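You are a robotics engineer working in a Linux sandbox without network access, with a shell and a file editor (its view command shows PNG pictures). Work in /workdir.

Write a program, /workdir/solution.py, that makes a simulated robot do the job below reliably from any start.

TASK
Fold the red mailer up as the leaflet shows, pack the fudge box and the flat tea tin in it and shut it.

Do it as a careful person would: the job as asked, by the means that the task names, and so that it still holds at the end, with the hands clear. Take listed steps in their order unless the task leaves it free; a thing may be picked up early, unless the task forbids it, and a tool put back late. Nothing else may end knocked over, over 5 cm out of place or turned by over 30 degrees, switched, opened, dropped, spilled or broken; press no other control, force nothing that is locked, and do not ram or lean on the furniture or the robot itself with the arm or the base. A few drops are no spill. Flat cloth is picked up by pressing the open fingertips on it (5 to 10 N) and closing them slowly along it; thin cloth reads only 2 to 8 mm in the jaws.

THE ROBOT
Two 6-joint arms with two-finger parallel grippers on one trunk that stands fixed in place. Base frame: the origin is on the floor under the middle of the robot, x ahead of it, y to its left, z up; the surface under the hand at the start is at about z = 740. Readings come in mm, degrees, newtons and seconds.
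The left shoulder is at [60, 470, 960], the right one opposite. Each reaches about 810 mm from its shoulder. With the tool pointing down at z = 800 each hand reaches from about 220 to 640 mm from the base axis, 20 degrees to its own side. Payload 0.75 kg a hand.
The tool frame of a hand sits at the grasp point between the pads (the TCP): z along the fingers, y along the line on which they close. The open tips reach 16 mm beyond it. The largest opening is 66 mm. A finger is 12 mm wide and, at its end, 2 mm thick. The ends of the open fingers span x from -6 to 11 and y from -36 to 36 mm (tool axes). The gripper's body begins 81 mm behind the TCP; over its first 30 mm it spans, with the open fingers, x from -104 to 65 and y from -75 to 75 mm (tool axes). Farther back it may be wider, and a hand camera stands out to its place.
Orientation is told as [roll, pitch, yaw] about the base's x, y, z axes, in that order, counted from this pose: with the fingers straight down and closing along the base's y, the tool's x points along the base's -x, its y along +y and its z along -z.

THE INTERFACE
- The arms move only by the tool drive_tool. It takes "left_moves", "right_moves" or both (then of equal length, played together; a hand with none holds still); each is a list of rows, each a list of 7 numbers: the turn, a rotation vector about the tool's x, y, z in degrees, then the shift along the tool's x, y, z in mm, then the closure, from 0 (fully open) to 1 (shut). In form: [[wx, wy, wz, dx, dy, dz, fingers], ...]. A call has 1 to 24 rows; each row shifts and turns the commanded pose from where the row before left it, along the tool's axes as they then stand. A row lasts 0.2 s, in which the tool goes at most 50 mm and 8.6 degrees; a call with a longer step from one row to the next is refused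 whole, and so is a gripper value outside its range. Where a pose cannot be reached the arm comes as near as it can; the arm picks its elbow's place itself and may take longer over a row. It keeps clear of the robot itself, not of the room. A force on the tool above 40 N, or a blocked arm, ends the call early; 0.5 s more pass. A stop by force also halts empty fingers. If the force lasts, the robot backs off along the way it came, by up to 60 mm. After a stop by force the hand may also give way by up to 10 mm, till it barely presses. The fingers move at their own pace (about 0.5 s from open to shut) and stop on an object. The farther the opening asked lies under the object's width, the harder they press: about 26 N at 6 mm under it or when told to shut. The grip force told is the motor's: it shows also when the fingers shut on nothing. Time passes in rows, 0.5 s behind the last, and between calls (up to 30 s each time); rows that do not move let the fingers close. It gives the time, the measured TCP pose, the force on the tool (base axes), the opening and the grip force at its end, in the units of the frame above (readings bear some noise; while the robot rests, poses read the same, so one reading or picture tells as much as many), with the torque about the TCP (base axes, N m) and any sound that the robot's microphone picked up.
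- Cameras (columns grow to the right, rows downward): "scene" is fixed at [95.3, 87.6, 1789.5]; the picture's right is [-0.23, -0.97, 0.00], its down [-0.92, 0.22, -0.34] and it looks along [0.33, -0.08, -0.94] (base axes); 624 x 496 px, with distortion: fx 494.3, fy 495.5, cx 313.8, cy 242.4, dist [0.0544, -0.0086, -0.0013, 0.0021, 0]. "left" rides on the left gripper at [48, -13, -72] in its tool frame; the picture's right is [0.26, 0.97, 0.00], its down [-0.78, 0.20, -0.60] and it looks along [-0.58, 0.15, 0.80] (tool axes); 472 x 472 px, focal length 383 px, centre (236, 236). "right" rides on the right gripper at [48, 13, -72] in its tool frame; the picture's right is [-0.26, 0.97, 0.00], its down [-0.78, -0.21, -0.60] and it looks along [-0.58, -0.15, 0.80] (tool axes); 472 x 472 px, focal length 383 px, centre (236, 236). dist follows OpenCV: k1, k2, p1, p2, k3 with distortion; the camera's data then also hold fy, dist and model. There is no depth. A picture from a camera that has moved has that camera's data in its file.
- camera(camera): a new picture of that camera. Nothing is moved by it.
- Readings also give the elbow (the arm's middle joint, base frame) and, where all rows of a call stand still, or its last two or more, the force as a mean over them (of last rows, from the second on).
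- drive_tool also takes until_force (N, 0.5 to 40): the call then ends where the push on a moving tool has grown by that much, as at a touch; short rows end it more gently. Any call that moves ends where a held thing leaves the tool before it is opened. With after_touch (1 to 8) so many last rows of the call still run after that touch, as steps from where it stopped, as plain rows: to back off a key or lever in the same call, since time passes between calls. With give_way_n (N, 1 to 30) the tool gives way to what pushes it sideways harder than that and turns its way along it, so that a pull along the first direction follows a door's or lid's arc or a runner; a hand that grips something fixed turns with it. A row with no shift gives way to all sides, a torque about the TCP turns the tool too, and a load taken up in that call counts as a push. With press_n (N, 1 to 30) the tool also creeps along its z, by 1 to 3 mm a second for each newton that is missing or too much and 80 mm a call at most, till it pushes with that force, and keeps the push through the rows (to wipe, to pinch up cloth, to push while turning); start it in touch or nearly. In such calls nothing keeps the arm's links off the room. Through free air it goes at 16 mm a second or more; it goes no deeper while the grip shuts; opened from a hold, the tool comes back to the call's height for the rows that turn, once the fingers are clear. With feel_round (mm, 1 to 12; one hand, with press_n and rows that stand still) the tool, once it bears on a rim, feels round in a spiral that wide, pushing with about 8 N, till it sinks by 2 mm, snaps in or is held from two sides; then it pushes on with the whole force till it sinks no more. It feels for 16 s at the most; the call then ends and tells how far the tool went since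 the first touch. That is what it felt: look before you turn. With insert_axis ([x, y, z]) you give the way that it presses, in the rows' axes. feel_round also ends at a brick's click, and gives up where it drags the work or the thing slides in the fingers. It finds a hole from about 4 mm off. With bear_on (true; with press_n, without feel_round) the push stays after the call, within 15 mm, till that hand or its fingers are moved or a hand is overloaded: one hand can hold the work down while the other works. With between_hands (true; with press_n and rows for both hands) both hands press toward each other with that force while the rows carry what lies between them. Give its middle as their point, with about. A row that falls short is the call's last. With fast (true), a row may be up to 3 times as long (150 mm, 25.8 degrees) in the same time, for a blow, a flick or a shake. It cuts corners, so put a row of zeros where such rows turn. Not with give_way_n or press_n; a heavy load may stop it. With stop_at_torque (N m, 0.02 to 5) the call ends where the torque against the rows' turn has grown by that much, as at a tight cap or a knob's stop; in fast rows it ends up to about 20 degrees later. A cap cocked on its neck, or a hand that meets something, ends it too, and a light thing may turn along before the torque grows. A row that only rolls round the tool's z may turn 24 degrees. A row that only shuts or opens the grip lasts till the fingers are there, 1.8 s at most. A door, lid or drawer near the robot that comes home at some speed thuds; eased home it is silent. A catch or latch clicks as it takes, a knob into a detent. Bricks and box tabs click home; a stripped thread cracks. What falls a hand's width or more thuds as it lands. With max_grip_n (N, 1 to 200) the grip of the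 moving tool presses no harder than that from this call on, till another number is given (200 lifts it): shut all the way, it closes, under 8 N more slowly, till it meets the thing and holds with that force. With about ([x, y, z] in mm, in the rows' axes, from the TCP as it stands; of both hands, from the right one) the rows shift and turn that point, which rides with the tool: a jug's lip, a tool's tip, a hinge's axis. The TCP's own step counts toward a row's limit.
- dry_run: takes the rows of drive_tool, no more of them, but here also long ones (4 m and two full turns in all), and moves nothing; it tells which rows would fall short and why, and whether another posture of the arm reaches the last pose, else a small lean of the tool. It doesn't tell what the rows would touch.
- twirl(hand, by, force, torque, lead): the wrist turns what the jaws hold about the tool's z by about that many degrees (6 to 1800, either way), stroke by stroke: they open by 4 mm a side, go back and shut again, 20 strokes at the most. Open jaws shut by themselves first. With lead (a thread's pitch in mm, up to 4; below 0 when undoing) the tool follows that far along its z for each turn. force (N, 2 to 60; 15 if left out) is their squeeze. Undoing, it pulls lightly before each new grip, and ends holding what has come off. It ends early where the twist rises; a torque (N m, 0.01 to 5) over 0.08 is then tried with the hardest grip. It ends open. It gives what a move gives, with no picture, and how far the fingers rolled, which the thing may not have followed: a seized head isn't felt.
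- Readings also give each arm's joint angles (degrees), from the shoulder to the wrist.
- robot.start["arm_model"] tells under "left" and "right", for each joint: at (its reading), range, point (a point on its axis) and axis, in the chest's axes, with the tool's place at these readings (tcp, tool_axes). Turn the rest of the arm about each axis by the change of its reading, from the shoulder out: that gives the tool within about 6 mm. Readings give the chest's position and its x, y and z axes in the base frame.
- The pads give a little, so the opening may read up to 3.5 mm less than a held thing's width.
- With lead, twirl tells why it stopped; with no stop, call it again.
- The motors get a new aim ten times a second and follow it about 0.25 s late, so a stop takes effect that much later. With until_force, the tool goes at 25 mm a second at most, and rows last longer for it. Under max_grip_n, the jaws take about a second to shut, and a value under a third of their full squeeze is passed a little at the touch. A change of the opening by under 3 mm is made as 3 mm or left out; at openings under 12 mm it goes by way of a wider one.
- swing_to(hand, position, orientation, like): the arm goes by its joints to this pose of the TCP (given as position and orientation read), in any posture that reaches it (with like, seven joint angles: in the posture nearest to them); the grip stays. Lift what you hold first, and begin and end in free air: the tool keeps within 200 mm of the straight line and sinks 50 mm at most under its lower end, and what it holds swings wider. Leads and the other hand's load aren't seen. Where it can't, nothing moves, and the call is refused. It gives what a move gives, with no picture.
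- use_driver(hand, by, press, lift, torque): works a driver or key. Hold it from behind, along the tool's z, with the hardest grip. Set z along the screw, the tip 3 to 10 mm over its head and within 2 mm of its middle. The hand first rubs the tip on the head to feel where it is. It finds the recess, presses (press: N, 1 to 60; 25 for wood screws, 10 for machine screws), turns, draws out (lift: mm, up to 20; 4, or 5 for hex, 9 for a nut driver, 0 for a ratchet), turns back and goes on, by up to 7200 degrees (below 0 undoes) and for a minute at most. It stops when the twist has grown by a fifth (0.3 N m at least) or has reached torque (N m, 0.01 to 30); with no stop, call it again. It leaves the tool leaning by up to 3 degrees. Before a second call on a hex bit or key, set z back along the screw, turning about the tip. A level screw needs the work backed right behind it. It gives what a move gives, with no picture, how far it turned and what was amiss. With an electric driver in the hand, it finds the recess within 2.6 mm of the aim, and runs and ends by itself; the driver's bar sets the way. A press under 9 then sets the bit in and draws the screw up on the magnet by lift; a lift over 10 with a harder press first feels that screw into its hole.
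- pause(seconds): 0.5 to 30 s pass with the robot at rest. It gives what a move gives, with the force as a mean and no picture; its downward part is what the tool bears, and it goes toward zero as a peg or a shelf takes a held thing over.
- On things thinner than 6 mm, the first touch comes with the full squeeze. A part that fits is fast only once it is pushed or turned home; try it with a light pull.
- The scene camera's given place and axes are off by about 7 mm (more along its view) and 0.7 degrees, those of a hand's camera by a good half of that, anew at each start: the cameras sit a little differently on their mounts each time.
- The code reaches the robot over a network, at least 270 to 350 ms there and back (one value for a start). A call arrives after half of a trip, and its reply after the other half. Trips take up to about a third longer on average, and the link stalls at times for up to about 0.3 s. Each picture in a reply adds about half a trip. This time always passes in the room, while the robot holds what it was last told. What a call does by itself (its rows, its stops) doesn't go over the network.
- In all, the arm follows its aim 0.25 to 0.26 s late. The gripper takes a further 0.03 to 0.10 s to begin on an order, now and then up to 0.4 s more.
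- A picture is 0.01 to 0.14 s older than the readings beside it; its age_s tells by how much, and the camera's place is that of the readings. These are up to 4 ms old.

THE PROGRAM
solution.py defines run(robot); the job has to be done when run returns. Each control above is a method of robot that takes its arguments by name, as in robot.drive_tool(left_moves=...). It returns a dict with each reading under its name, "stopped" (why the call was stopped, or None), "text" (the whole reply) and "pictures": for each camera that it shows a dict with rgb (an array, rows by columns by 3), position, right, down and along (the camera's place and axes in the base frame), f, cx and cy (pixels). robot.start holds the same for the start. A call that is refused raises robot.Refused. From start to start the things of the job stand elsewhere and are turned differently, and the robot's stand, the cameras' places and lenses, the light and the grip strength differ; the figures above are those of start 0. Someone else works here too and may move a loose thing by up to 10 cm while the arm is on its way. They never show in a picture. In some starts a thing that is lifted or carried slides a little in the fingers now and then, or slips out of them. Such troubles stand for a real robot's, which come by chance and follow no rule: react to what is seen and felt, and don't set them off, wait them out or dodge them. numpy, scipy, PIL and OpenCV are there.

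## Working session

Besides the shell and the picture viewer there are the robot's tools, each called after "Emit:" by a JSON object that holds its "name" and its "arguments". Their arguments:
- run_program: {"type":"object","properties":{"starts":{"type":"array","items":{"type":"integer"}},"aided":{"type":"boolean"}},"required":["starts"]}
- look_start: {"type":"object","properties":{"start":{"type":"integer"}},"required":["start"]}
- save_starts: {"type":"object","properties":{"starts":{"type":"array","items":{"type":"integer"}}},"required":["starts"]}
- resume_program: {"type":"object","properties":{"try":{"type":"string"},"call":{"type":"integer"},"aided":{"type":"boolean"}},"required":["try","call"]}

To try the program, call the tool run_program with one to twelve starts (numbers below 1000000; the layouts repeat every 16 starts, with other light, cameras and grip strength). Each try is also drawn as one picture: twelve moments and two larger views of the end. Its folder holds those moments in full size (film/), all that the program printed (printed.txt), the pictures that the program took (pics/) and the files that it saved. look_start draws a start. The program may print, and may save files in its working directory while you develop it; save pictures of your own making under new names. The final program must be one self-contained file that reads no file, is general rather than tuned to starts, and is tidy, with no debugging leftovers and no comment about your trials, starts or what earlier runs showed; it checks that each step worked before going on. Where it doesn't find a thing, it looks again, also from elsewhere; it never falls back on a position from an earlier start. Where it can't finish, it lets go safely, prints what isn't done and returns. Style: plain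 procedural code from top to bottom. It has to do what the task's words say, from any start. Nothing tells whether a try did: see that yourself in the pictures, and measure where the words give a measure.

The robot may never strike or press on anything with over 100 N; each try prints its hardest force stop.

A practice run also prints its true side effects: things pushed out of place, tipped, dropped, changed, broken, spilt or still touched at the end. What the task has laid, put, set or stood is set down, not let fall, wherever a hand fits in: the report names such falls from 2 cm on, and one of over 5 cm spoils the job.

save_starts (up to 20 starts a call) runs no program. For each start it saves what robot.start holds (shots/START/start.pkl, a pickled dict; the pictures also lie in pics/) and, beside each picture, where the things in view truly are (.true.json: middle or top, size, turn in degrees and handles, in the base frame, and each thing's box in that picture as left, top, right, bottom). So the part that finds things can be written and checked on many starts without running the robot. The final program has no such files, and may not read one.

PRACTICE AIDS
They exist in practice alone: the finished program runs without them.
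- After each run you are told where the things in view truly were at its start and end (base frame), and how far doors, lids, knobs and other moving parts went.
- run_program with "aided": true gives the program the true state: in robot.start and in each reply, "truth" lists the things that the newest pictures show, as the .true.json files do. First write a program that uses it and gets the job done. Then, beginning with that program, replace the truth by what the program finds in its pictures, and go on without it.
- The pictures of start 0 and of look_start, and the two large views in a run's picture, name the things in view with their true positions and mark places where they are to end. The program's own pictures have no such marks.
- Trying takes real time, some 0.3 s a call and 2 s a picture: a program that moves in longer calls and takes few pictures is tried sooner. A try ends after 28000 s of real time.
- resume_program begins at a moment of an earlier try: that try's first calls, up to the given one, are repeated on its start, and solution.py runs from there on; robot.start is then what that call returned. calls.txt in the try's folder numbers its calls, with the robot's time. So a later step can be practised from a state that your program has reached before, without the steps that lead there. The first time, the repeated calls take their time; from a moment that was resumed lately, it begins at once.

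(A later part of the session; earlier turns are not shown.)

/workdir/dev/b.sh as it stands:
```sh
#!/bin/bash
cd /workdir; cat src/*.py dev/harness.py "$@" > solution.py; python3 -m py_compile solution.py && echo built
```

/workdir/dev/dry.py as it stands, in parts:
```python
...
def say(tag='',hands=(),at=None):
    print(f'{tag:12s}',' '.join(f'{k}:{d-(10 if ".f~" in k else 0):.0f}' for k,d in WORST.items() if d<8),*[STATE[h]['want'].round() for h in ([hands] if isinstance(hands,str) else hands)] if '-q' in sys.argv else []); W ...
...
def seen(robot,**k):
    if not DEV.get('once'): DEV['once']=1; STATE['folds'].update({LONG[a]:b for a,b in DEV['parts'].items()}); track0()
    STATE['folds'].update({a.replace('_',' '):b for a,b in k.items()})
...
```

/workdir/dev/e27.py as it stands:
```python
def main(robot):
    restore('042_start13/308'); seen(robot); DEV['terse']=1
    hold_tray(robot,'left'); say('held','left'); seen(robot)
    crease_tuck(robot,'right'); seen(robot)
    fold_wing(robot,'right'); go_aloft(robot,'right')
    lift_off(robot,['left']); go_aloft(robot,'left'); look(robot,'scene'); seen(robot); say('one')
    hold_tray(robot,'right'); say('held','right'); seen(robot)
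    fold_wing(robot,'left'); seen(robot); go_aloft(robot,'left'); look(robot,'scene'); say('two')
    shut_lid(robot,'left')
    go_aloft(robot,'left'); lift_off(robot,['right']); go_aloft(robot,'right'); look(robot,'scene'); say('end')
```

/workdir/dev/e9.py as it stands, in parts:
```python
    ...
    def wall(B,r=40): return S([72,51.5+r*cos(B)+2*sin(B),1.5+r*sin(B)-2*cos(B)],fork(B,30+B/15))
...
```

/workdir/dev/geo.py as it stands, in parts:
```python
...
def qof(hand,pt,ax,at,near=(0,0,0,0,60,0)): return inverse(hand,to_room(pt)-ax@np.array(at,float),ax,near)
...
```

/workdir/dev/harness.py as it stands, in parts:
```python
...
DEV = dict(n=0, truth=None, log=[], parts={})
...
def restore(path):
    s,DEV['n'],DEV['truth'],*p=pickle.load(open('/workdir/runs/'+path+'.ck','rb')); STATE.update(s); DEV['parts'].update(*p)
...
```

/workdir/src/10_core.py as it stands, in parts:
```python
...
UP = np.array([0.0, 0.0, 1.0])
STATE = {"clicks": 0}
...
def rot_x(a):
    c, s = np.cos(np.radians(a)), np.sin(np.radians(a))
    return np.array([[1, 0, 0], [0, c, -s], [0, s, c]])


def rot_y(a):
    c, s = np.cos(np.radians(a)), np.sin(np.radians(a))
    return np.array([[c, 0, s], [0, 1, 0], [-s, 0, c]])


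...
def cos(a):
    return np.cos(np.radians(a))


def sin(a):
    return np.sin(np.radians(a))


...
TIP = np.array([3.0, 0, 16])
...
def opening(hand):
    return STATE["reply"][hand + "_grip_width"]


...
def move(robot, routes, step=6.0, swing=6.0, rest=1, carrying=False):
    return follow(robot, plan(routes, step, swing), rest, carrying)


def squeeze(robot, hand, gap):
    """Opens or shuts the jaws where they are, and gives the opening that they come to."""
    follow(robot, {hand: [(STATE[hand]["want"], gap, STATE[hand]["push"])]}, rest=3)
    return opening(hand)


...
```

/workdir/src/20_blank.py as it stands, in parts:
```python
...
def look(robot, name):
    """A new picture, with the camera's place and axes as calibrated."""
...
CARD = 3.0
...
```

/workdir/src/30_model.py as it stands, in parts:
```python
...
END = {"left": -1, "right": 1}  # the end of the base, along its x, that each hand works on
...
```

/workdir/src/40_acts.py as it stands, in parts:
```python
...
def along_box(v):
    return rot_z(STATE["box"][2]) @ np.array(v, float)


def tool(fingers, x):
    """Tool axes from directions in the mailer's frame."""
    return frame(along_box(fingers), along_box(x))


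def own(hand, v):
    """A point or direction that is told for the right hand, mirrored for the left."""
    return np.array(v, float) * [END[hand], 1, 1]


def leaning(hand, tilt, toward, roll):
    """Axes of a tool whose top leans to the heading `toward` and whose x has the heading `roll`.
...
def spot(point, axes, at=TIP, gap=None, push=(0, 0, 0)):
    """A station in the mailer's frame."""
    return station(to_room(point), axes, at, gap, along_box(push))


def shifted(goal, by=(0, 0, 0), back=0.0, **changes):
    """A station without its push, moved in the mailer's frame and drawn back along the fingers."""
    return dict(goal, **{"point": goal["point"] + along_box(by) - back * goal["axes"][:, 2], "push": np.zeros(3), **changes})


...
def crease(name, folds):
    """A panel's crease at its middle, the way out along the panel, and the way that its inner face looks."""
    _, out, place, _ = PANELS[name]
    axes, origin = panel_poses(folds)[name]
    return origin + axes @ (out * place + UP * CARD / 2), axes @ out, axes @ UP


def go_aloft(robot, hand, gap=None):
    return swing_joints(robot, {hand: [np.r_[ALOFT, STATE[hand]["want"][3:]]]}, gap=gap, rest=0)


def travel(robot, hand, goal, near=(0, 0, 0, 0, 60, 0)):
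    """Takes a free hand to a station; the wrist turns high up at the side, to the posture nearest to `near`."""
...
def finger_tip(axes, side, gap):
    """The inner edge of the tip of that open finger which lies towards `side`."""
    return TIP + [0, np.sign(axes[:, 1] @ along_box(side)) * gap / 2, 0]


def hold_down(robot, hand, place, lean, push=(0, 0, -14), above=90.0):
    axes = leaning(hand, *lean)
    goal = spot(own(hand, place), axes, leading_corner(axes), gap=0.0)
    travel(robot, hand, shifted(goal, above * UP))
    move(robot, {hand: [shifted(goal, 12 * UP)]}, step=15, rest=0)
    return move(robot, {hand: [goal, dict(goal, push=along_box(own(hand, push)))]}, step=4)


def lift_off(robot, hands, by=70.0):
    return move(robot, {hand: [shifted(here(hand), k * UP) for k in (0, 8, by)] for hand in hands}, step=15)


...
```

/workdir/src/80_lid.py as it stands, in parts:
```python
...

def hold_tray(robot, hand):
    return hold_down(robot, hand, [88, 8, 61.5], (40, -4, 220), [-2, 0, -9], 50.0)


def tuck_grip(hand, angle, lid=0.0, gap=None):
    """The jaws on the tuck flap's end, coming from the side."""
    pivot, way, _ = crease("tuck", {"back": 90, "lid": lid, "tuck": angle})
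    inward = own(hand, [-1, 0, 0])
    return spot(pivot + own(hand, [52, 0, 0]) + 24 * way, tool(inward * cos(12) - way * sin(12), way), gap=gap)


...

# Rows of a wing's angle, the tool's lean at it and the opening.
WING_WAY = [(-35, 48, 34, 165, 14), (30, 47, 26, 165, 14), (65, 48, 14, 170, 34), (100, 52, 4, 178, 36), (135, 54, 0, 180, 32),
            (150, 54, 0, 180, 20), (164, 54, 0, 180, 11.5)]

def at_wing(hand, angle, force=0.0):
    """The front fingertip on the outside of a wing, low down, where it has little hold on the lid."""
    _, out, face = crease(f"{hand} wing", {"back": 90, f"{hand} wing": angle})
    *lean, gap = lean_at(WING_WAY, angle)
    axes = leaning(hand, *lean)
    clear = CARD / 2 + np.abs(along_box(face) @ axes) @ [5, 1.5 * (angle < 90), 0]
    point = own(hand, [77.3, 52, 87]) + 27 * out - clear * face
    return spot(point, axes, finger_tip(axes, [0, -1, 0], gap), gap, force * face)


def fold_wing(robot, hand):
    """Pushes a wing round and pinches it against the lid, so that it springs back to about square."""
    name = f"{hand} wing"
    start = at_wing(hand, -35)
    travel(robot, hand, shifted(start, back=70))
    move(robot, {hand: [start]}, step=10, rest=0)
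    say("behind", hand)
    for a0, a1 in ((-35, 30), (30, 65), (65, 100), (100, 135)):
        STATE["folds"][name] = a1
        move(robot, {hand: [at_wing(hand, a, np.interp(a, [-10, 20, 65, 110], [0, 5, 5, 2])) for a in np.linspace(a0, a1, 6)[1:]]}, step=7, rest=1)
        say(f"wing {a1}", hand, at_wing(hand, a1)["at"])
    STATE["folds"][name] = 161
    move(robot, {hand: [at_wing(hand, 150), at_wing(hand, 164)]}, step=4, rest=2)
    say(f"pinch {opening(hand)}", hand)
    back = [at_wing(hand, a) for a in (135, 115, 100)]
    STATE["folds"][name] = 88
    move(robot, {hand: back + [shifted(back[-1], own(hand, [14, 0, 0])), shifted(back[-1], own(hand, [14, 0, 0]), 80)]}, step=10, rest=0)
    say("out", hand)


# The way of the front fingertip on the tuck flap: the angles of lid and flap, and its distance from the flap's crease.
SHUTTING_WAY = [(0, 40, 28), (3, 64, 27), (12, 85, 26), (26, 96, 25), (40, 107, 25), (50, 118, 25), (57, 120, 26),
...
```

```bash
cd /workdir; python3 - <<'E'
s=open('src/80_lid.py').read()
s=s.replace('''    return hold_down(robot, hand, [88, 8, 61.5], (40, -4, 220), [-2, 0, -9], 50.0)''','''    return hold_down(robot, hand, [88, 0, 61.5], (40, -4, 220), [-2, 0, -12], [70, -25, 60])''')
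s=s.replace('''# Rows of a wing's angle''','''def wing_grip(hand, angle, gap=None):
    pivot, out, _ = crease(f"{hand} wing", {"back": 90, f"{hand} wing": angle})
    return spot([*pivot[:2], 114] + 20 * out, leaning(hand, 62, -angle, 180 - angle), gap=gap)


def crease_wing(robot, hand, top=88.0):
    """Twists a wing in the jaws, which breaks its crease without pushing the mailer about."""
    name = f"{hand} wing"
    grip = wing_grip(hand, STATE["folds"].get(name, 0.0), 36.0)
    travel(robot, hand, shifted(grip, back=70))
    move(robot, {hand: [grip]}, step=8)
    say("around", hand)
    squeeze(robot, hand, 0.0)
    say(f"grip {opening(hand)}", hand)
    for a0, a1 in ((0, 45), (45, top), (top, 45)):
        STATE["folds"][name] = a1
        move(robot, {hand: [wing_grip(hand, a) for a in np.linspace(a0, a1, 7)[1:]]}, swing=5)
        say(f"wing {a1}", hand)
    grip = wing_grip(hand, 45, 24.0)
    move(robot, {hand: [grip, shifted(grip, back=55)]}, step=8, rest=0)
    say("free", hand)


# Rows of a wing's angle''')
s=s.replace('''    start = at_wing(hand, -35)
    travel(robot, hand, shifted(start, back=70))
    move(robot, {hand: [start]}, step=10, rest=0)''','''    start = at_wing(hand, 10)
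    move(robot, {hand: [shifted(start, back=70), start]}, step=10, swing=8, rest=0)''')
s=s.replace("((-35, 30), (30, 65), (65, 100), (100, 135))","((10, 65), (65, 100), (100, 135))").replace("np.interp(a, [-10, 20, 65, 110], [0, 5, 5, 2])","np.interp(a, [30, 65, 110], [0, 3, 2])")
s=s.replace("[(-35, 48, 34, 165, 14), (30, 47, 26, 165, 14), (65, 48, 14, 170, 34), (100, 52, 4, 178, 36)","[(10, 52, 12, 180, 24), (65, 52, 6, 180, 36), (100, 54, 0, 180, 36)")
open('src/80_lid.py','w').write(s)
s=open('src/40_acts.py').read()
s=s.replace("above=90.0):","above=(0, 0, 90)):").replace("shifted(goal, above * UP))\n    move(robot, {hand: [shifted(goal, 12","shifted(goal, own(hand, above)))\n    move(robot, {hand: [shifted(goal, 12")
open('src/40_acts.py','w').write(s)
s=open('dev/e27.py').read().replace("fold_wing(robot,'right')","crease_wing(robot,'right'); seen(robot); fold_wing(robot,'right')").replace("fold_wing(robot,'left')","crease_wing(robot,'left'); seen(robot); fold_wing(robot,'left')")
open('dev/e27.py','w').write(s)
E
python3 dev/dry.py dev/e27.py -q | head -32; dev/b.sh dev/e27.py
```

```text
held          [ 39.  30. 108.  68.  30.  32.]
around        [27. 35. 99. 99. 63. 51.]
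grip 2.0     r.f~tuck:-4 [27. 35. 99. 99. 63. 51.]
tuck 40      r.f~tuck:-5 [ 30.  31. 112. 116.  60.  -7.]
tuck 80      r.f~tuck:-5 [ 32.  35. 115. 129.  68. -58.]
tuck 112.0   r.f~tuck:-5 [ 32.  41. 113. 131.  77. -93.]
tuck 66      r.f~tuck:-5 [ 32.  33. 115. 126.  64. -41.]
free          [ 23.  28. 125. 119.  71. -43.]
around        [ 25.  33. 106.  88.  53.  48.]
grip 2.0     r.f~right wing:-3 [ 25.  33. 106.  88.  53.  48.]
builtTraceback (most recent call last):
  File "/workdir/dev/dry.py", line 49, in <module>
    main(Fake()); say('end')
    ~~~~^^^^^^^^
  File "<string>", line 5, in main
  File "<string>", line 1228, in crease_wing
  File "<string>", line 332, in move
  File "<string>", line 325, in plan
Failed: the right arm cannot reach [ 422. -101.  854.]
```

```bash
cd /workdir; cat > /tmp/t.py <<'E'
exec(open('/workdir/dev/geo.py').read())
STATE['box']=np.array([380,0,-90.])
for tilt in (25,55,62):
 for r0,near in ((180,(0,0,0,-90,-50,-130)),(0,(0,0,0,-90,-50,50)),(180,(0,0,0,50,50,90))):
    q=np.array(near,float); print(tilt,r0)
    for a in (-12,0,15,30,45,60,75,90):
        pivot,out,_=crease('right wing',{'back':90,'right wing':a})
        q=qof('right',[*pivot[:2],114]+20*out,leaning('right',tilt,-a,r0-a),TIP,q); print('  ',a,q[3:].round(),end='')
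    print()
E
python3 /tmp/t.py
```

```text
25 180
   -12 [-152.  -57.  -80.]   0 [-153.  -49.  -68.]   15 [-158.  -40.  -50.]   30 [-167.  -34.  -26.]   45 [178. -32.   3.]   60 [165. -35.  32.]   75 [156. -42.  54.]   90 [153. -51.  72.]
25 0
   -12 [-153.  -57.  101.]   0 [-154.  -50.  113.]   15 [-158.  -41.  131.]   30 [-168.  -35.  155.]   45 [-2. 33.  3.]   60 [-15.  36.  31.]   75 [-23.  43.  53.]   90 [-27.  52.  71.]
25 180
   -12 [ 28.  57. 100.]   0 [ 27.  49. 112.]   15 [ 22.  40. 130.]   30 [ 13.  34. 154.]   45 [  -2.   32. -177.]   60 [ -15.   35. -148.]   75 [ -24.   42. -126.]   90 [ -27.   51. -108.]
55 180
   -12 [-112.  -59. -119.]   0 [-101.  -48. -122.]   15 [ -81.  -34. -129.]   30 [ -48.  -23. -147.]   45 [-174.   19.   -5.]   60 [-123.   25.  -38.]   75 [-94.  37. -53.]   90 [-76.  51. -59.]
55 0
   -12 [-112.  -59.   62.]   0 [-102.  -48.   60.]   15 [-82. -34.  53.]   30 [-50. -22.  35.]   45 [  7. -18.  -5.]   60 [ 58. -24. -41.]   75 [ 87. -37. -55.]   90 [105. -51. -60.]
55 180
   -12 [68. 59. 61.]   0 [79. 48. 58.]   15 [99. 34. 51.]   30 [132.  23.  33.]   45 [  6. -19. 175.]   60 [ 57. -25. 142.]   75 [ 86. -37. 127.]   90 [104. -51. 121.]
62 180
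   -12 [-104.  -63. -126.]   0 [ -91.  -53. -132.]   15 [ -69.  -41. -142.]   30 [ -36.  -34. -159.]   45 [-176.   31.   -3.]   60 [-136.   35.  -25.]   75 [-106.   44.  -41.]   90 [-85.  55. -50.]
62 0
   -12 [-104.  -63.   55.]   0 [-92. -52.  50.]   15 [-69. -41.  39.]   30 [-37. -33.  22.]   45 [  5. -30.  -3.]   60 [ 45. -34. -26.]   75 [ 75. -43. -42.]   90 [ 96. -55. -51.]
62 180
   -12 [76. 63. 54.]   0 [89. 53. 48.]   15 [111.  41.  38.]   30 [144.  34.  21.]   45 [-176.   31.   -3.]   60 [-136.   35.  -25.]   75 [-106.   44.  -41.]   90 [-85.  55. -50.]
```

```bash
cd /workdir; python3 - <<'E'
s=open('src/80_lid.py').read()
s=s.replace("way * sin(12), way), gap=gap","way * sin(12), -way), gap=gap").replace("leaning(hand, 62, -angle, 180 - angle)","leaning(hand, 62, -angle, -angle)")
s=s.replace("    travel(robot, hand, shifted(grip, back=70))","    travel(robot, hand, shifted(grip, back=70), FROM_THE_SIDE)")
s=s.replace("def hold_tray","FROM_THE_SIDE = [0, 0, 0, -90, -50, 50]\n\n\ndef hold_tray")
s=s.replace("[(10, 52, 12, 180, 24), (65, 52, 6, 180, 36), (100, 54, 0, 180, 36), (135, 54, 0, 180, 32),","[(10, 54, 12, 24), (65, 54, 6, 36), (100, 54, 0, 36), (135, 54, 0, 32),").replace("(150, 54, 0, 180, 20), (164, 54, 0, 180, 11.5)","(150, 54, 0, 20), (164, 54, 0, 11.5)").replace("axes = leaning(hand, *lean)\n    clear = CARD / 2 + np.abs(along_box(face) @ axes) @ [5, 1.5 * (","axes = leaning(hand, *lean, 0)\n    clear = CARD / 2 + np.abs(along_box(face) @ axes) @ [5, 1.5 * (")
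open('src/80_lid.py','w').write(s)
E
python3 dev/dry.py dev/e27.py -q | head -32; dev/b.sh dev/e27.py
```

```text
held          [ 39.  30. 108.  68.  30.  32.]
around        [ 27.  34.  99. -81. -63.  52.]
grip 2.0     r.f~tuck:-4 [ 27.  34.  99. -81. -63.  52.]
tuck 40      r.f~tuck:-5 [ 31.  30. 112. -63. -60.  -7.]
tuck 80      r.f~tuck:-5 [ 33.  34. 116. -50. -68. -58.]
tuck 112.0   r.f~tuck:-5 [ 33.  42. 114. -48. -78. -94.]
tuck 66      r.f~tuck:-5 [ 32.  32. 116. -54. -64. -41.]
free          [ 23.  27. 126. -61. -71. -43.]
around        [ 25.  33. 105. -92. -53.  49.]
grip 2.0     r.f~right wing:-3 [ 25.  33. 105. -92. -53.  49.]
wing 45      r.f~right wing:-7 [ 46.  23. 126.   1. -30.  -0.]
wing 88.0    r.f~right wing:-6 [ 66.  32. 106.  92. -52. -49.]
wing 45      r.f~right wing:-5 [ 46.  23. 126.   1. -30.  -0.]
free          [ 46.  13. 136.   1. -31.  -1.]
behind        [  24.   40.   91. -113.  -59.   71.]
wing 65       [  27.   36.   99. -106.  -52.   63.]
wing 100      [ 30.  34. 102. -99. -45.  57.]
wing 135      [  31.   36.   99. -100.  -45.   59.]
pinch 11.5    [  32.   37.   98. -100.  -44.   61.]
out          r.f~right wing:-6 [  20.   24.  110. -107.  -53.   58.]
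one          
held          [ 37.  29. 110.  69.  32.  29.]
around        [ 27.  34. 103. -92. -52.  51.]
grip 2.0     l.f~left wing:-3 [ 27.  34. 103. -92. -52.  51.]
wing 45      l.f~left wing:-7 [ 48.  24. 123.   6. -29.  -4.]
wing 88.0    l.f~left wing:-6 [ 67.  35. 101.  95. -54. -52.]
wing 45      l.f~left wing:-5 [ 48.  24. 123.   6. -29.  -4.]
free          [ 49.  14. 133.   7. -30.  -4.]
behind        [  26.   41.   90. -112.  -58.   73.]
wing 65       [  29.   37.   97. -105.  -50.   65.]
wing 100      [ 32.  35. 100. -99. -44.  59.]
wing 135      [ 34.  37.  97. -99. -43.  62.]
built
```

Emit:
{"name": "resume_program", "arguments": {"try": "042_start13", "call": 308, "aided": true}}

```text
start 13: the program ran to its end; ended at 1063 s after 78 calls; force stops 0; side effects: none; picture: runs/048_start13/film.png
truly, at the start (base frame, mm): red mailer middle [330.0, -1.0, 741.0], turned -79.0 degrees; fudge box middle [269.0, 352.0, 748.0], turned 148.0 degrees; red mailer inside top [334.0, 0.0, 743.0], turned -79.0 degrees; flat tea tin middle [351.0, -321.0, 748.0], turned 112.0 degrees; red mailer left back ear middle [387.0, 120.0, 741.0], turned to 0.0 degrees (shut 90.0, open 0.0); red mailer left lid wing middle [468.0, 126.0, 741.0], turned to 0.0 degrees (shut 90.0, open 0.0); red mailer left inner wall middle [295.0, 177.0, 741.0], turned to -0.0 degrees (shut 90.0, open 0.0); red mailer right outer wall middle [353.0, -116.0, 741.0], turned to -0.0 degrees (shut 90.0, open 0.0); red mailer left wall top middle [301.0, 146.0, 741.0], turned to -0.0 degrees (shut 90.0, open 0.0); red mailer right wall top middle [360.0, -148.0, 741.0], turned to -0.0 degrees (shut 90.0, open 0.0); red mailer right front ear middle [274.0,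 -122.0, 741.0], turned to -0.0 degrees (shut 90.0, open 0.0); red mailer right inner wall middle [366.0, -179.0, 741.0], turned to -0.0 degrees (shut 90.0, open 0.0); red mailer left outer wall middle [308.0, 114.0, 741.0], turned to -0.0 degrees (shut 90.0, open 0.0); red mailer right back ear middle [429.0, -91.0, 741.0], turned to 0.0 degrees (shut 90.0, open 0.0); red mailer front wall middle [252.0, -17.0, 741.0], turned to 0.0 degrees (shut 90.0, open 0.0); red mailer back wall middle [410.0, 15.0, 741.0], turned to -0.0 degrees (shut 90.0, open 0.0)
truly, at the end (base frame, mm): red mailer middle [364.0, -8.0, 741.0], turned -73.0 degrees; fudge box middle [364.0, 2.0, 751.0], turned -69.0 degrees; red mailer inside top [367.0, -7.0, 743.0], turned -73.0 degrees; flat tea tin middle [362.0, -14.0, 768.0], turned 103.0 degrees; red mailer right lid wing middle [405.0, -78.0, 844.0], turned to 84.6 degrees (shut 90.0, open 0.0); red mailer tuck flap middle [370.0, -6.0, 909.0], turned to 48.4 degrees (shut 90.0, open 0.0); red mailer left lid wing middle [360.0, 72.0, 844.0], turned to 88.4 degrees (shut 90.0, open 0.0); red mailer right wall top middle [388.0, -90.0, 799.0], turned to 93.8 degrees (shut 90.0, open 0.0); red mailer lid middle [402.0, 3.0, 848.0], turned to 12.2 degrees (shut 90.0, open 0.0); red mailer left wall top middle [339.0, 73.0, 799.0], turned to 93.1 degrees (shut 90.0, open 0.0); red mailer left outer wall middle [338.0, 76.0, 771.0], turned to 89.5 degrees (shut 90.0, open 0.0); red mailer right inner wall middle [387.0, -86.0, 771.0], turned to 85.4 degrees (shut 90.0, open 0.0); red mailer left inner wall middle [340.0, 70.0, 771.0], turned to 86.2 degrees (shut 90.0, open 0.0); red mailer back wall middle [413.0, 6.0, 771.0], turned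 to 90.3 degrees (shut 90.0, open 0.0); red mailer front wall middle [314.0, -23.0, 770.0], turned to 89.8 degrees (shut 90.0, open 0.0)
truly, parts that move: red mailer left back ear turns from 90 (shut) to 0 (open) degrees: 0 at the start, 0 to 0 on the way, 0 at the end; red mailer left lid wing turns from 90 (shut) to 0 (open) degrees: 0 at the start, 0 to 162.6 on the way, 88.4 at the end; red mailer left inner wall turns from 90 (shut) to 0 (open) degrees: -0 at the start, -0 to 86.2 on the way, 86.2 at the end; red mailer right outer wall turns from 90 (shut) to 0 (open) degrees: -0 at the start, -0 to 90.4 on the way, 89.5 at the end; red mailer left wall top turns from 90 (shut) to 0 (open) degrees: -0 at the start, -0 to 94.5 on the way, 93.1 at the end; red mailer right wall top turns from 90 (shut) to 0 (open) degrees: -0 at the start, -0 to 94.7 on the way, 93.8 at the end; red mailer right front ear turns from 90 (shut) to 0 (open) degrees: -0 at the start, -0 to -0 on the way, -0 at the end; red mailer right inner wall turns from 90 (shut) to 0 (open) degrees: -0 at the start, -0 to 85.4 on the way, 85.4 at the end
 | B=90 F=90 LID=-3 Lwing=89 Rwing=84 TUCK=56 box 387 -12 741 yaw -90 tilt 0
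[363] two | B=90 F=90 LID=-3 Lwing=89 Rwing=84 TUCK=56 box 387 -12 741 yaw -90 tilt 0
[368] shut (0, 40, 28) l:[-12.   26.4 181.1] e[ 2.  -8.2 -0.3] F[0. 1. 3.] | B=90 F=90 LID=-3 Lwing=89 Rwing=84 TUCK=63 box 387 -12 741 yaw -90 tilt 0
[369] shut (3, 64, 27) l:[-12.8  14.3 167.5] e[ 1.2 -7.8 -3.3] F[5. 4. 2.] | B=90 F=90 Lwing=89 Rwing=84 TUCK=80 box 387 -12 741 yaw -90 tilt 0
[370] shut (12, 85, 26) l:[-14.2  -3.7 152.1] e[-0.2 -8.6 -3.1] F[5. 4. 2.] | B=91 F=90 LID=10 Lwing=89 Rwing=84 TUCK=92 box 387 -12 741 yaw -90 tilt 0
[371] shut (26, 96, 25) l:[-15.3 -17.6 135.3] e[-1.3 -3.7 -1.7] F[6. 2. 3.] | B=91 F=90 LID=21 Lwing=89 Rwing=84 TUCK=102 box 387 -12 741 yaw -90 tilt 0
[372] shut (40, 107, 25) l:[-17.1 -28.7 113.6] e[-3.1 -1.7 -2.1] F[4. 2. 1.] | B=91 F=90 LID=28 Lwing=89 Rwing=84 TUCK=112 box 387 -12 741 yaw -90 tilt 0
[373] shut (50, 118, 25) l:[-18.7 -23.5  99.6] e[-4.7  7.5  0.1] F[-0.  1.  5.] | B=91 F=90 LID=19 Lwing=89 Rwing=84 TUCK=83 box 387 -12 741 yaw -90 tilt 0
[374] shut (57, 120, 26) l:[-19.1 -23.5  90.1] e[-5.1 10.9  2. ] F[0. 3. 5.] | B=91 F=90 LID=23 Lwing=89 Rwing=84 TUCK=63 box 386 -12 741 yaw -90 tilt 0
[375] shut (63, 117, 26) l:[-18.9 -24.1  87.1] e[-4.9 14.2  8.1] F[ 0.  4. 10.] | B=91 F=90 LID=24 Lwing=89 Rwing=84 TUCK=63 box 386 -12 741 yaw -90 tilt 0
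[376] shut (68, 112, 26) l:[-18.2 -23.9  85.2] e[-4.2 17.9 14.1] F[-4.  3. 14.] | B=91 F=90 LID=24 Lwing=89 Rwing=84 TUCK=65 box 386 -12 741 yaw -90 tilt 0
[377] press (70, 55, 2) l:[-21.5  20.6  96.3] e[-7.5 20.2 16. ] F[ 3. 13.  6.] | B=91 F=90 LID=27 Lwing=88 Rwing=84 TUCK=60 box 380 -11 741 yaw -87 tilt 0
[378] press (76, 68, 3) l:[-23.6  10.4  95.6] e[-9.6 24.5 17.7] F[ 1. 14.  6.] | B=91 F=90 LID=29 Lwing=88 Rwing=85 TUCK=56 box 373 -10 741 yaw -84 tilt 0
[379] press (84, 76, 4) l:[-23.4   8.9  95.3] e[-9.4 32.9 25.9] F[ 2. 18. 16.] | B=91 F=90 LID=30 Lwing=88 Rwing=86 TUCK=55 box 373 -10 741 yaw -84 tilt 0
[380] press (90, 80, 6) l:[-22.1   3.8  91.9] e[-8.1 32.3 30.4] F[-10.   9.  31.] | B=91 F=90 LID=35 Lwing=88 Rwing=88 TUCK=48 box 373 -10 741 yaw -84 tilt 0
   !! 381 stopped in row 6 (left hand): the held thing left the tool; the commanded pose is now the measured one
[382] off l:[-20.1 -25.3 190.5] e[ 0.5 -2.  -4.6] F[ 0.  0. -2.] | B=91 F=90 LID=12 Lwing=88 Rwing=84 TUCK=48 box 359 -10 741 yaw -76 tilt 0
[386] end | B=90 F=90 LID=12 Lwing=88 Rwing=85 TUCK=48 box 364 -8 741 yaw -73 tilt 0
```

```bash
cd /workdir; head -26 runs/048_start13/printed.txt | cut -c1-150
```

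```text
[311] held l:[-83.1  -4.   63.3] e[ 1.2 -1.8 -1.2] F[ 0.  1. 18.] | B=89 F=90 LID=-6 box 387 -12 741 yaw -90 tilt 0
[316] around r:[ 53.   60.7 180.4] e[ 1.  -2.6 -2.1] F[ 2. -2.  0.] | B=89 F=90 LID=-5 box 387 -12 741 yaw -90 tilt 0
[317] grip 2.0 r:[ 52.4  62.  181.2] e[ 0.4 -1.3 -1.2] F[ 2. -1.  1.] | B=90 F=90 LID=-4 box 387 -12 742 yaw -90 tilt 0
[318] tuck 40 r:[ 52.1  34.2 176.7] e[ 0.1 -1.9 -0.6] F[-2.  1.  1.] | B=90 F=90 LID=2 TUCK=35 box 387 -12 741 yaw -90 tilt 0
[319] tuck 80 r:[ 51.9  25.2 163.3] e[-0.1 -2.6  0.2] F[-0.  0.  4.] | B=90 F=90 LID=3 TUCK=76 box 387 -12 741 yaw -90 tilt 0
[320] tuck 112.0 r:[ 51.9  27.2 151.1] e[-0.1 -2.   1.1] F[ 1. -3.  4.] | B=90 F=90 LID=2 TUCK=109 box 387 -12 741 yaw -90 tilt 0
[321] tuck 66 r:[ 52.1  28.6 167.7] e[ 0.1 -1.  -1. ] F[-1. -1. -1.] | B=91 F=90 TUCK=64 box 387 -12 741 yaw -90 tilt 0
[322] free r:[120.9  14.6 174. ] e[ 0.5 -1.7 -0.7] F[-2.  2. -2.] | B=91 F=90 LID=-2 TUCK=57 box 387 -12 741 yaw -90 tilt 0
[325] around r:[ 99.   50.  109.9] e[ 1.7 -1.4 -4.1] F[ 1. -3.  1.] | B=91 F=90 LID=-2 TUCK=57 box 387 -12 741 yaw -90 tilt 0
[326] grip 2.0 r:[ 98.8  51.2 109.8] e[ 1.5 -0.2 -4.2] F[ 2. -2.  1.] | B=91 F=90 TUCK=56 box 387 -12 741 yaw -90 tilt 0
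[327] wing 45 r:[ 92.6  34.1 111.5] e[ 1.2 -3.2 -2.5] F[-1.  3. -4.] | B=91 F=90 Rwing=43 TUCK=56 box 386 -12 742 yaw -90 tilt 1
[328] wing 88.0 r:[ 77.1  28.8 109.8] e[-0.9 -2.7 -4.2] F[ 3. -2.  0.] | B=90 F=90 Rwing=86 TUCK=56 box 387 -12 742 yaw -90 tilt 0
[329] wing 45 r:[ 92.5  35.5 110.1] e[ 1.1 -1.9 -3.9] F[-4.  2. -3.] | B=90 F=90 Rwing=45 TUCK=56 box 387 -12 742 yaw -90 tilt 0
[330] free r:[126.4   3.1 139.2] e[ 0.7  0.1 -0.7] F[-2.  2. -1.] | B=90 F=90 Rwing=44 TUCK=56 box 387 -12 741 yaw -90 tilt 0
[331] behind r:[104.2  59.   83.7] e[ 0.8 -3.1 -1.3] F[ 2. -2.  1.] | B=90 F=90 Rwing=44 TUCK=56 box 387 -12 741 yaw -90 tilt 0
[332] wing 65 r:[92.3 23.3 86.2] e[-0.7 -6.2 -0.8] F[ 0.  5. -2.] | B=90 F=90 Rwing=71 TUCK=56 box 387 -12 742 yaw -90 tilt 0
[333] wing 100 r:[77.5 23.6 85.3] e[ 0.5 -1.1 -1.7] F[ 1.  3. -2.] | B=90 F=90 LID=-2 Rwing=96 TUCK=56 box 387 -12 742 yaw -90 tilt 0
[334] wing 135 r:[62.  29.9 84.4] e[ 1.2 -0.4 -2.6] F[ 4. -4.  1.] | B=90 F=90 LID=-4 Rwing=128 TUCK=56 box 387 -12 742 yaw -90 tilt 0
[335] pinch 11.8 r:[55.5 49.5 84.5] e[ 3.5  1.4 -2.5] F[ 4. -2.  2.] | B=90 F=90 Rwing=160 TUCK=56 box 387 -12 742 yaw -89 tilt 0
[336] out r:[156.8  41.4 133. ] e[ 1.1 -1.2 -1. ] F[-2.  3. -2.] | B=90 F=90 LID=-3 Rwing=84 TUCK=56 box 387 -12 741 yaw -89 tilt 0
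[340] one | B=90 F=90 LID=-3 Rwing=84 TUCK=56 box 387 -12 741 yaw -89 tilt 0
resync right [-5.5 -1.2 -4.5]
[346] held r:[83.5 -2.9 63.5] e[-0.8 -0.8 -1. ] F[-0.  3. 22.] | B=90 F=90 LID=-3 Rwing=84 TUCK=56 box 387 -12 741 yaw -89 tilt 0
[350] around l:[-97.8  49.7 112.8] e[-0.5 -1.7 -1.2] F[-1. -2.  0.] | B=90 F=90 LID=-3 Rwing=84 TUCK=56 box 387 -12 741 yaw -90 tilt 0
[351] grip 2.0 l:[-97.6  51.4 113.3] e[-0.3 -0.  -0.7] F[-3. -2.  2.] | B=90 F=90 Rwing=84 TUCK=56 box 387 -12 741 yaw -90 tilt 0
[352] wing 45 l:[-91.9  37.2 112.6] e[-0.4 -0.2 -1.4] F[-3. -2.  0.] | B=90 F=90 Lwing=44 Rwing=84 TUCK=56 box 387 -12 742 yaw -90 tilt 0
```

```bash
cd /workdir; python3 - <<'E'
s=open('src/80_lid.py').read()
i=s.index('# The way of the front fingertip')
s=s[:i]+'''# Rows of the lid's angle, the tuck flap's angle and the tool's lean to the front.
SHUTTING_WAY = [(0, 38, -10), (2, 62, -12), (10, 84, -12), (24, 98, -6), (38, 110, 0), (48, 117, 5), (56, 118, 9),
                (63, 115, 11), (69, 110, 12)]


def over_lid(hand, lid, lean):
    turned = rot_x(lean) @ rot_y(END[hand] * np.interp(lid, [0, 50], [26, 10]))
    return tool(turned @ -UP, turned @ own(hand, [-1, 0, 0]))


def round_corner(hand, lid, tuck, lean):
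    """The front fingertip on the tuck flap and, across the crease from it, the back one on the lid."""
    folds = {"back": 90, "lid": lid, "tuck": tuck}
    (pivot, way, face), lid_face = crease("tuck", folds), crease("lid", folds)[2]
    axes, front = over_lid(hand, lid, lean), 26 * way - face * CARD / 2
    gap = (front @ lid_face + CARD / 2) / (-lid_face @ [0, cos(lean), sin(lean)]) + np.interp(lid, [2, 24], [14, 0])
    return spot(pivot + own(hand, [14, 0, 0]) + front, axes, finger_tip(axes, [0, -1, 0], gap), gap, -3 * UP)


def on_lid(hand, lid, radius, force):
    """The back one of the wide open fingers on the lid; the front one passes outside the front wall."""
    pivot, way, face = crease("lid", {"back": 90, "lid": lid})
    axes = over_lid(hand, lid, 12)
    point = pivot + own(hand, [14, 0, 0]) + radius * way - face * CARD / 2
    return spot(point, axes, finger_tip(axes, [0, 1, 0], 64), 64.0, force * face)


def shut_lid(robot, hand):
    route = [round_corner(hand, *row) for row in SHUTTING_WAY]
    travel(robot, hand, shifted(route[0], 30 * UP))
    for row, goal in zip(SHUTTING_WAY, route):
        STATE["folds"].update(lid=row[0], tuck=row[1])
        move(robot, {hand: [goal]}, step=4)
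        say(f"shut {row} {goal['gap']:.0f} {opening(hand)}", hand, goal["at"])
    for row in ((69, 55, 3), (80, 60, 4), (90, 64, 6)):
        STATE["folds"].update(lid=row[0], tuck=95)
        goal = on_lid(hand, *row)
        move(robot, {hand: [goal]}, step=3)
        say(f"press {row}", hand, goal["at"])
    lift_off(robot, [hand], 110)
    say("off", hand)
'''
open('src/80_lid.py','w').write(s)
E
cat > dev/e28.py <<'E'
def main(robot):
    restore('048_start13/363'); seen(robot); DEV['terse']=1
    shut_lid(robot,'left')
    go_aloft(robot,'left'); lift_off(robot,['right']); go_aloft(robot,'right'); look(robot,'scene'); say('end')
E
python3 dev/dry.py dev/e28.py -q | head -32; dev/b.sh dev/e28.py
```

```text
shut (0, 38, -10) 31 30.57702447825333  [ 42.  44.  51.  26.  75. 130.]
shut (2, 62, -12) 38 38.4795781604803  [ 42.  45.  52.  27.  75. 130.]
shut (10, 84, -12) 38 38.246073483472316  [ 44.  43.  56.  25.  74. 131.]
shut (24, 98, -6) 32 31.70314556448612  [ 48.  39.  65.  18.  66. 134.]
shut (38, 110, 0) 34 33.559235371323666  [ 52.  38.  69.  10.  61. 139.]
shut (48, 117, 5) 35 34.657861609765426  [ 55.  38.  72.   2.  58. 144.]
shut (56, 118, 9) 37 36.892822962514444 l.f~tuck:-2 [ 57.  38.  76.  -3.  53. 148.]
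shut (63, 115, 11) 42 41.74035713696534  [ 58.  38.  78.  -5.  50. 150.]
shut (69, 110, 12) 49 48.55516526591319  [ 58.  38.  79.  -7.  48. 151.]
press (69, 55, 3)  [ 60.  37.  81.  -7.  47. 153.]
press (80, 60, 4)  [ 60.  37.  83.  -8.  46. 154.]
press (90, 64, 6)  [ 61.  38.  84.  -8.  44. 155.]
off           [ 61.  29.  77.  -6.  60. 153.]
end          
end          
built
```

Emit:
{"name": "resume_program", "arguments": {"try": "048_start13", "call": 363, "aided": true}}

```text
start 13: the program ran to its end; ended at 1061 s after 21 calls; force stops 0; side effects: none; picture: runs/049_start13/film.png
truly, at the start (base frame, mm): red mailer middle [330.0, -1.0, 741.0], turned -79.0 degrees; fudge box middle [269.0, 352.0, 748.0], turned 148.0 degrees; red mailer inside top [334.0, 0.0, 743.0], turned -79.0 degrees; flat tea tin middle [351.0, -321.0, 748.0], turned 112.0 degrees; red mailer left back ear middle [387.0, 120.0, 741.0], turned to 0.0 degrees (shut 90.0, open 0.0); red mailer left lid wing middle [468.0, 126.0, 741.0], turned to 0.0 degrees (shut 90.0, open 0.0); red mailer left inner wall middle [295.0, 177.0, 741.0], turned to -0.0 degrees (shut 90.0, open 0.0); red mailer right outer wall middle [353.0, -116.0, 741.0], turned to -0.0 degrees (shut 90.0, open 0.0); red mailer left wall top middle [301.0, 146.0, 741.0], turned to -0.0 degrees (shut 90.0, open 0.0); red mailer right wall top middle [360.0, -148.0, 741.0], turned to -0.0 degrees (shut 90.0, open 0.0); red mailer right front ear middle [274.0, -122.0, 741.0], turned to -0.0 degrees (shut 90.0, open 0.0); red mailer right inner wall middle [366.0, -179.0, 741.0], turned to -0.0 degrees (shut 90.0, open 0.0); red mailer left outer wall middle [308.0, 114.0, 741.0],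 turned to -0.0 degrees (shut 90.0, open 0.0); red mailer right back ear middle [429.0, -91.0, 741.0], turned to 0.0 degrees (shut 90.0, open 0.0); red mailer front wall middle [252.0, -17.0, 741.0], turned to 0.0 degrees (shut 90.0, open 0.0); red mailer back wall middle [410.0, 15.0, 741.0], turned to -0.0 degrees (shut 90.0, open 0.0)
truly, at the end (base frame, mm): red mailer middle [387.0, -12.0, 741.0], turned -90.0 degrees; fudge box middle [389.0, -3.0, 751.0], turned -86.0 degrees; red mailer inside top [391.0, -12.0, 743.0], turned -90.0 degrees; flat tea tin middle [383.0, -17.0, 768.0], turned 87.0 degrees; red mailer right wall top middle [386.0, -97.0, 799.0], turned to 94.3 degrees (shut 90.0, open 0.0); red mailer left wall top middle [387.0, 73.0, 799.0], turned to 92.7 degrees (shut 90.0, open 0.0); red mailer right outer wall middle [386.0, -101.0, 771.0], turned to 89.5 degrees (shut 90.0, open 0.0); red mailer right inner wall middle [386.0, -93.0, 771.0], turned to 85.0 degrees (shut 90.0, open 0.0); red mailer left outer wall middle [387.0, 76.0, 771.0], turned to 89.5 degrees (shut 90.0, open 0.0); red mailer left lid wing middle [388.0, 65.0, 776.0], turned to 88.9 degrees (shut 90.0, open 0.0); red mailer left inner wall middle [387.0, 69.0, 771.0], turned to 86.6 degrees (shut 90.0, open 0.0); red mailer lid middle [387.0, -12.0, 797.0], turned to 91.3 degrees (shut 90.0, open 0.0); red mailer back wall middle [437.0, -12.0, 771.0], turned to 91.2 degrees (shut 90.0, open 0.0); red mailer tuck flap middle [338.0, -12.0, 770.0], turned to 88.2 degrees (shut 90.0, open 0.0); red mailer front wall middle [335.0, -12.0, 770.0], turned to 89.2 degrees (shut 90.0, open 0.0)
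truly, parts that move: red mailer left back ear turns from 90 (shut) to 0 (open) degrees: 0 at the start, 0 to 0 on the way, 0 at the end; red mailer left lid wing turns from 90 (shut) to 0 (open) degrees: 0 at the start, 0 to 162.6 on the way, 88.9 at the end; red mailer left inner wall turns from 90 (shut) to 0 (open) degrees: -0 at the start, -0 to 86.6 on the way, 86.6 at the end; red mailer right outer wall turns from 90 (shut) to 0 (open) degrees: -0 at the start, -0 to 90.4 on the way, 89.5 at the end; red mailer left wall top turns from 90 (shut) to 0 (open) degrees: -0 at the start, -0 to 94.5 on the way, 92.7 at the end; red mailer right wall top turns from 90 (shut) to 0 (open) degrees: -0 at the start, -0 to 94.7 on the way, 94.3 at the end; red mailer right front ear turns from 90 (shut) to 0 (open) degrees: -0 at the start, -0 to -0 on the way, -0 at the end; red mailer right inner wall turns from 90 (shut) to 0 (open) degrees: -0 at the start, -0 to 85.3 on the way, 85 at the end
[368] shut (0, 38, -10) 31 30.5 l:[-15.4  33.4 173.5] e[-1.4 -3.3 -6.9] F[0. 1. 3.] | B=90 F=90 LID=-3 Lwing=89 Rwing=84 TUCK=70 box 387 -12 741 yaw -90 tilt 0
[369] shut (2, 62, -12) 38 38.8 l:[-15.8  22.2 168.2] e[-1.8 -3.1 -3.5] F[-1. -0.  3.] | B=90 F=90 Lwing=89 Rwing=84 TUCK=76 box 387 -12 741 yaw -90 tilt 0
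[370] shut (10, 84, -12) 38 39.0 l:[-15.8   7.4 154.6] e[-1.8 -0.8 -2.6] F[4. 5. 3.] | B=91 F=90 LID=9 Lwing=89 Rwing=84 TUCK=93 box 387 -12 741 yaw -90 tilt 0
[371] shut (24, 98, -6) 32 33.5 l:[-15.7 -13.3 137.3] e[-1.7 -1.7 -0.7] F[3. 3. 4.] | B=91 F=90 LID=24 Lwing=89 Rwing=84 TUCK=101 box 387 -12 741 yaw -90 tilt 0
[372] shut (38, 110, 0) 34 34.0 l:[-15.6 -22.4 124.8] e[-1.6  2.2  8. ] F[4. 5. 6.] | B=91 F=90 LID=30 Lwing=89 Rwing=85 TUCK=108 box 387 -12 741 yaw -90 tilt 0
[373] shut (48, 117, 5) 35 34.8 l:[-15.3 -29.8 112.7] e[-1.3  0.4 11.2] F[-1.  1.  6.] | B=91 F=90 LID=38 Lwing=89 Rwing=88 TUCK=110 box 387 -12 741 yaw -90 tilt 0
[374] shut (56, 118, 9) 37 37.2 l:[-14.3 -38.2  95.5] e[-0.3 -3.4  5.9] F[ 1. -0.  5.] | B=91 F=90 LID=51 Lwing=89 Rwing=88 TUCK=111 box 387 -12 741 yaw -90 tilt 0
[375] shut (63, 115, 11) 42 41.2 l:[-14.4 -41.4  86.3] e[-0.4 -2.3  7.3] F[ 0. -2.  5.] | B=91 F=90 LID=56 Lwing=89 Rwing=88 TUCK=109 box 387 -12 741 yaw -90 tilt 0
[376] shut (69, 110, 12) 49 47.0 l:[-14.1 -48.   69.8] e[-0.1 -5.1  0.3] F[-0. -2.  6.] | B=90 F=89 LID=71 Lwing=89 Rwing=89 TUCK=102 box 387 -12 741 yaw -90 tilt 0
[377] press (69, 55, 3) l:[-18.1   2.   78.1] e[-4.1  1.3 -3. ] F[5. 6. 1.] | B=91 F=89 LID=69 Lwing=89 Rwing=89 TUCK=104 box 387 -12 741 yaw -90 tilt 0
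[378] press (80, 60, 4) l:[-19.7  -6.7  64.7] e[-5.7  0.6 -7.2] F[1. 2. 4.] | B=91 F=89 LID=85 Lwing=89 Rwing=89 TUCK=94 box 387 -12 741 yaw -90 tilt 0
[379] press (90, 64, 6) l:[-20.3  -9.9  58.3] e[-6.3  2.6 -3.2] F[-1.  3.  8.] | B=91 F=89 LID=91 Lwing=89 Rwing=89 TUCK=88 box 387 -12 741 yaw -90 tilt 0
[380] off l:[-22.1 -42.4 159.7] e[-1.8 -1.2 -1.8] F[-0. -0. -2.] | B=91 F=89 LID=91 Lwing=89 Rwing=89 TUCK=88 box 387 -12 741 yaw -90 tilt 0
[384] end | B=91 F=89 LID=91 Lwing=89 TUCK=88 box 387 -12 741 yaw -90 tilt 0
```

View /workdir/runs/049_start13/film.png

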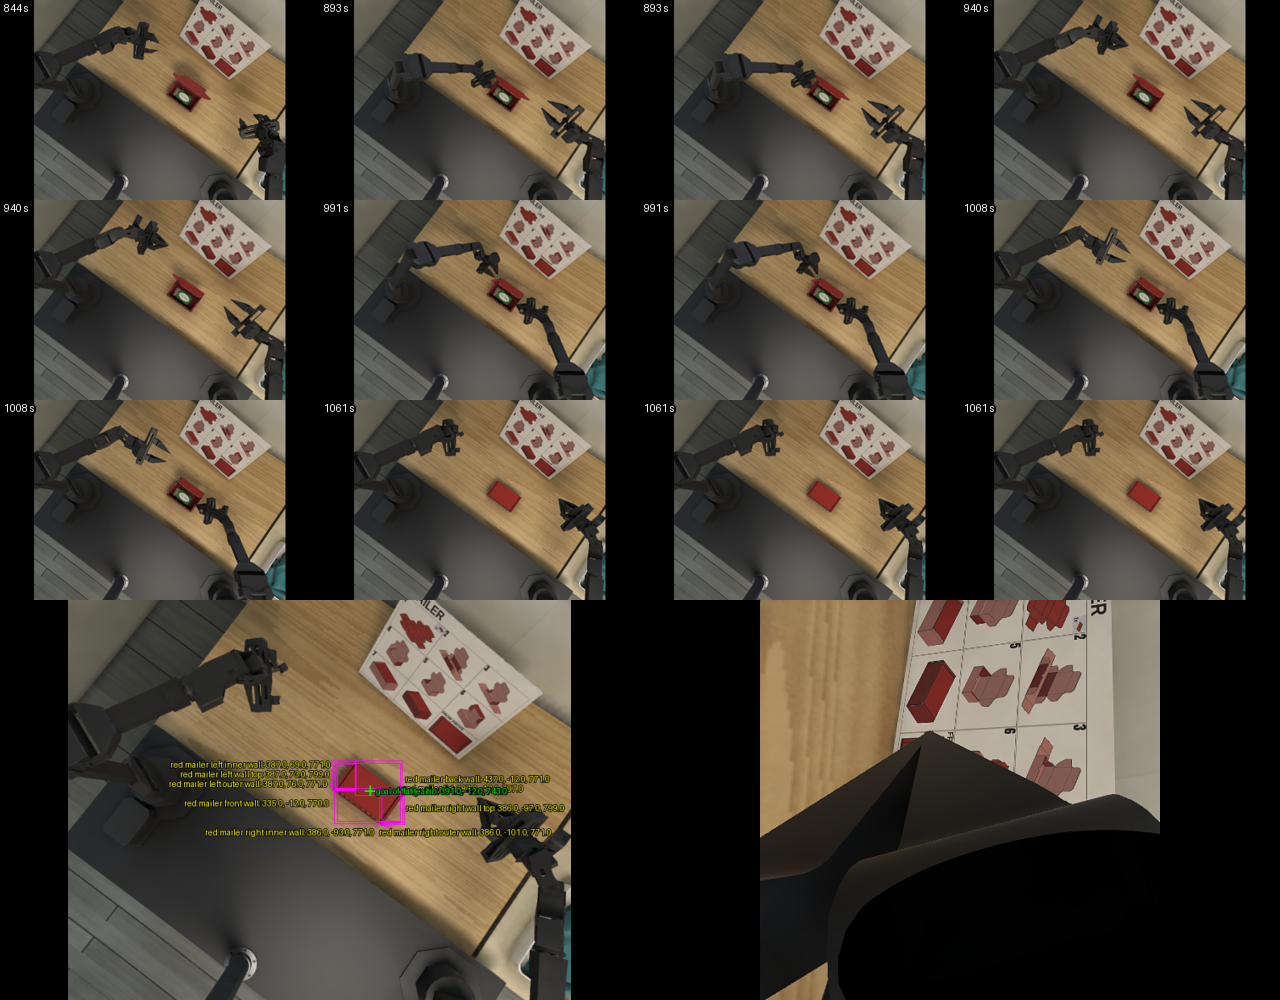

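```bash
cd /workdir; ls shots | head -30; cp -r src /tmp/src_049
```

```text
0
1
10
11
12
13
14
15
2
3
4
5
6
7
8
9
```

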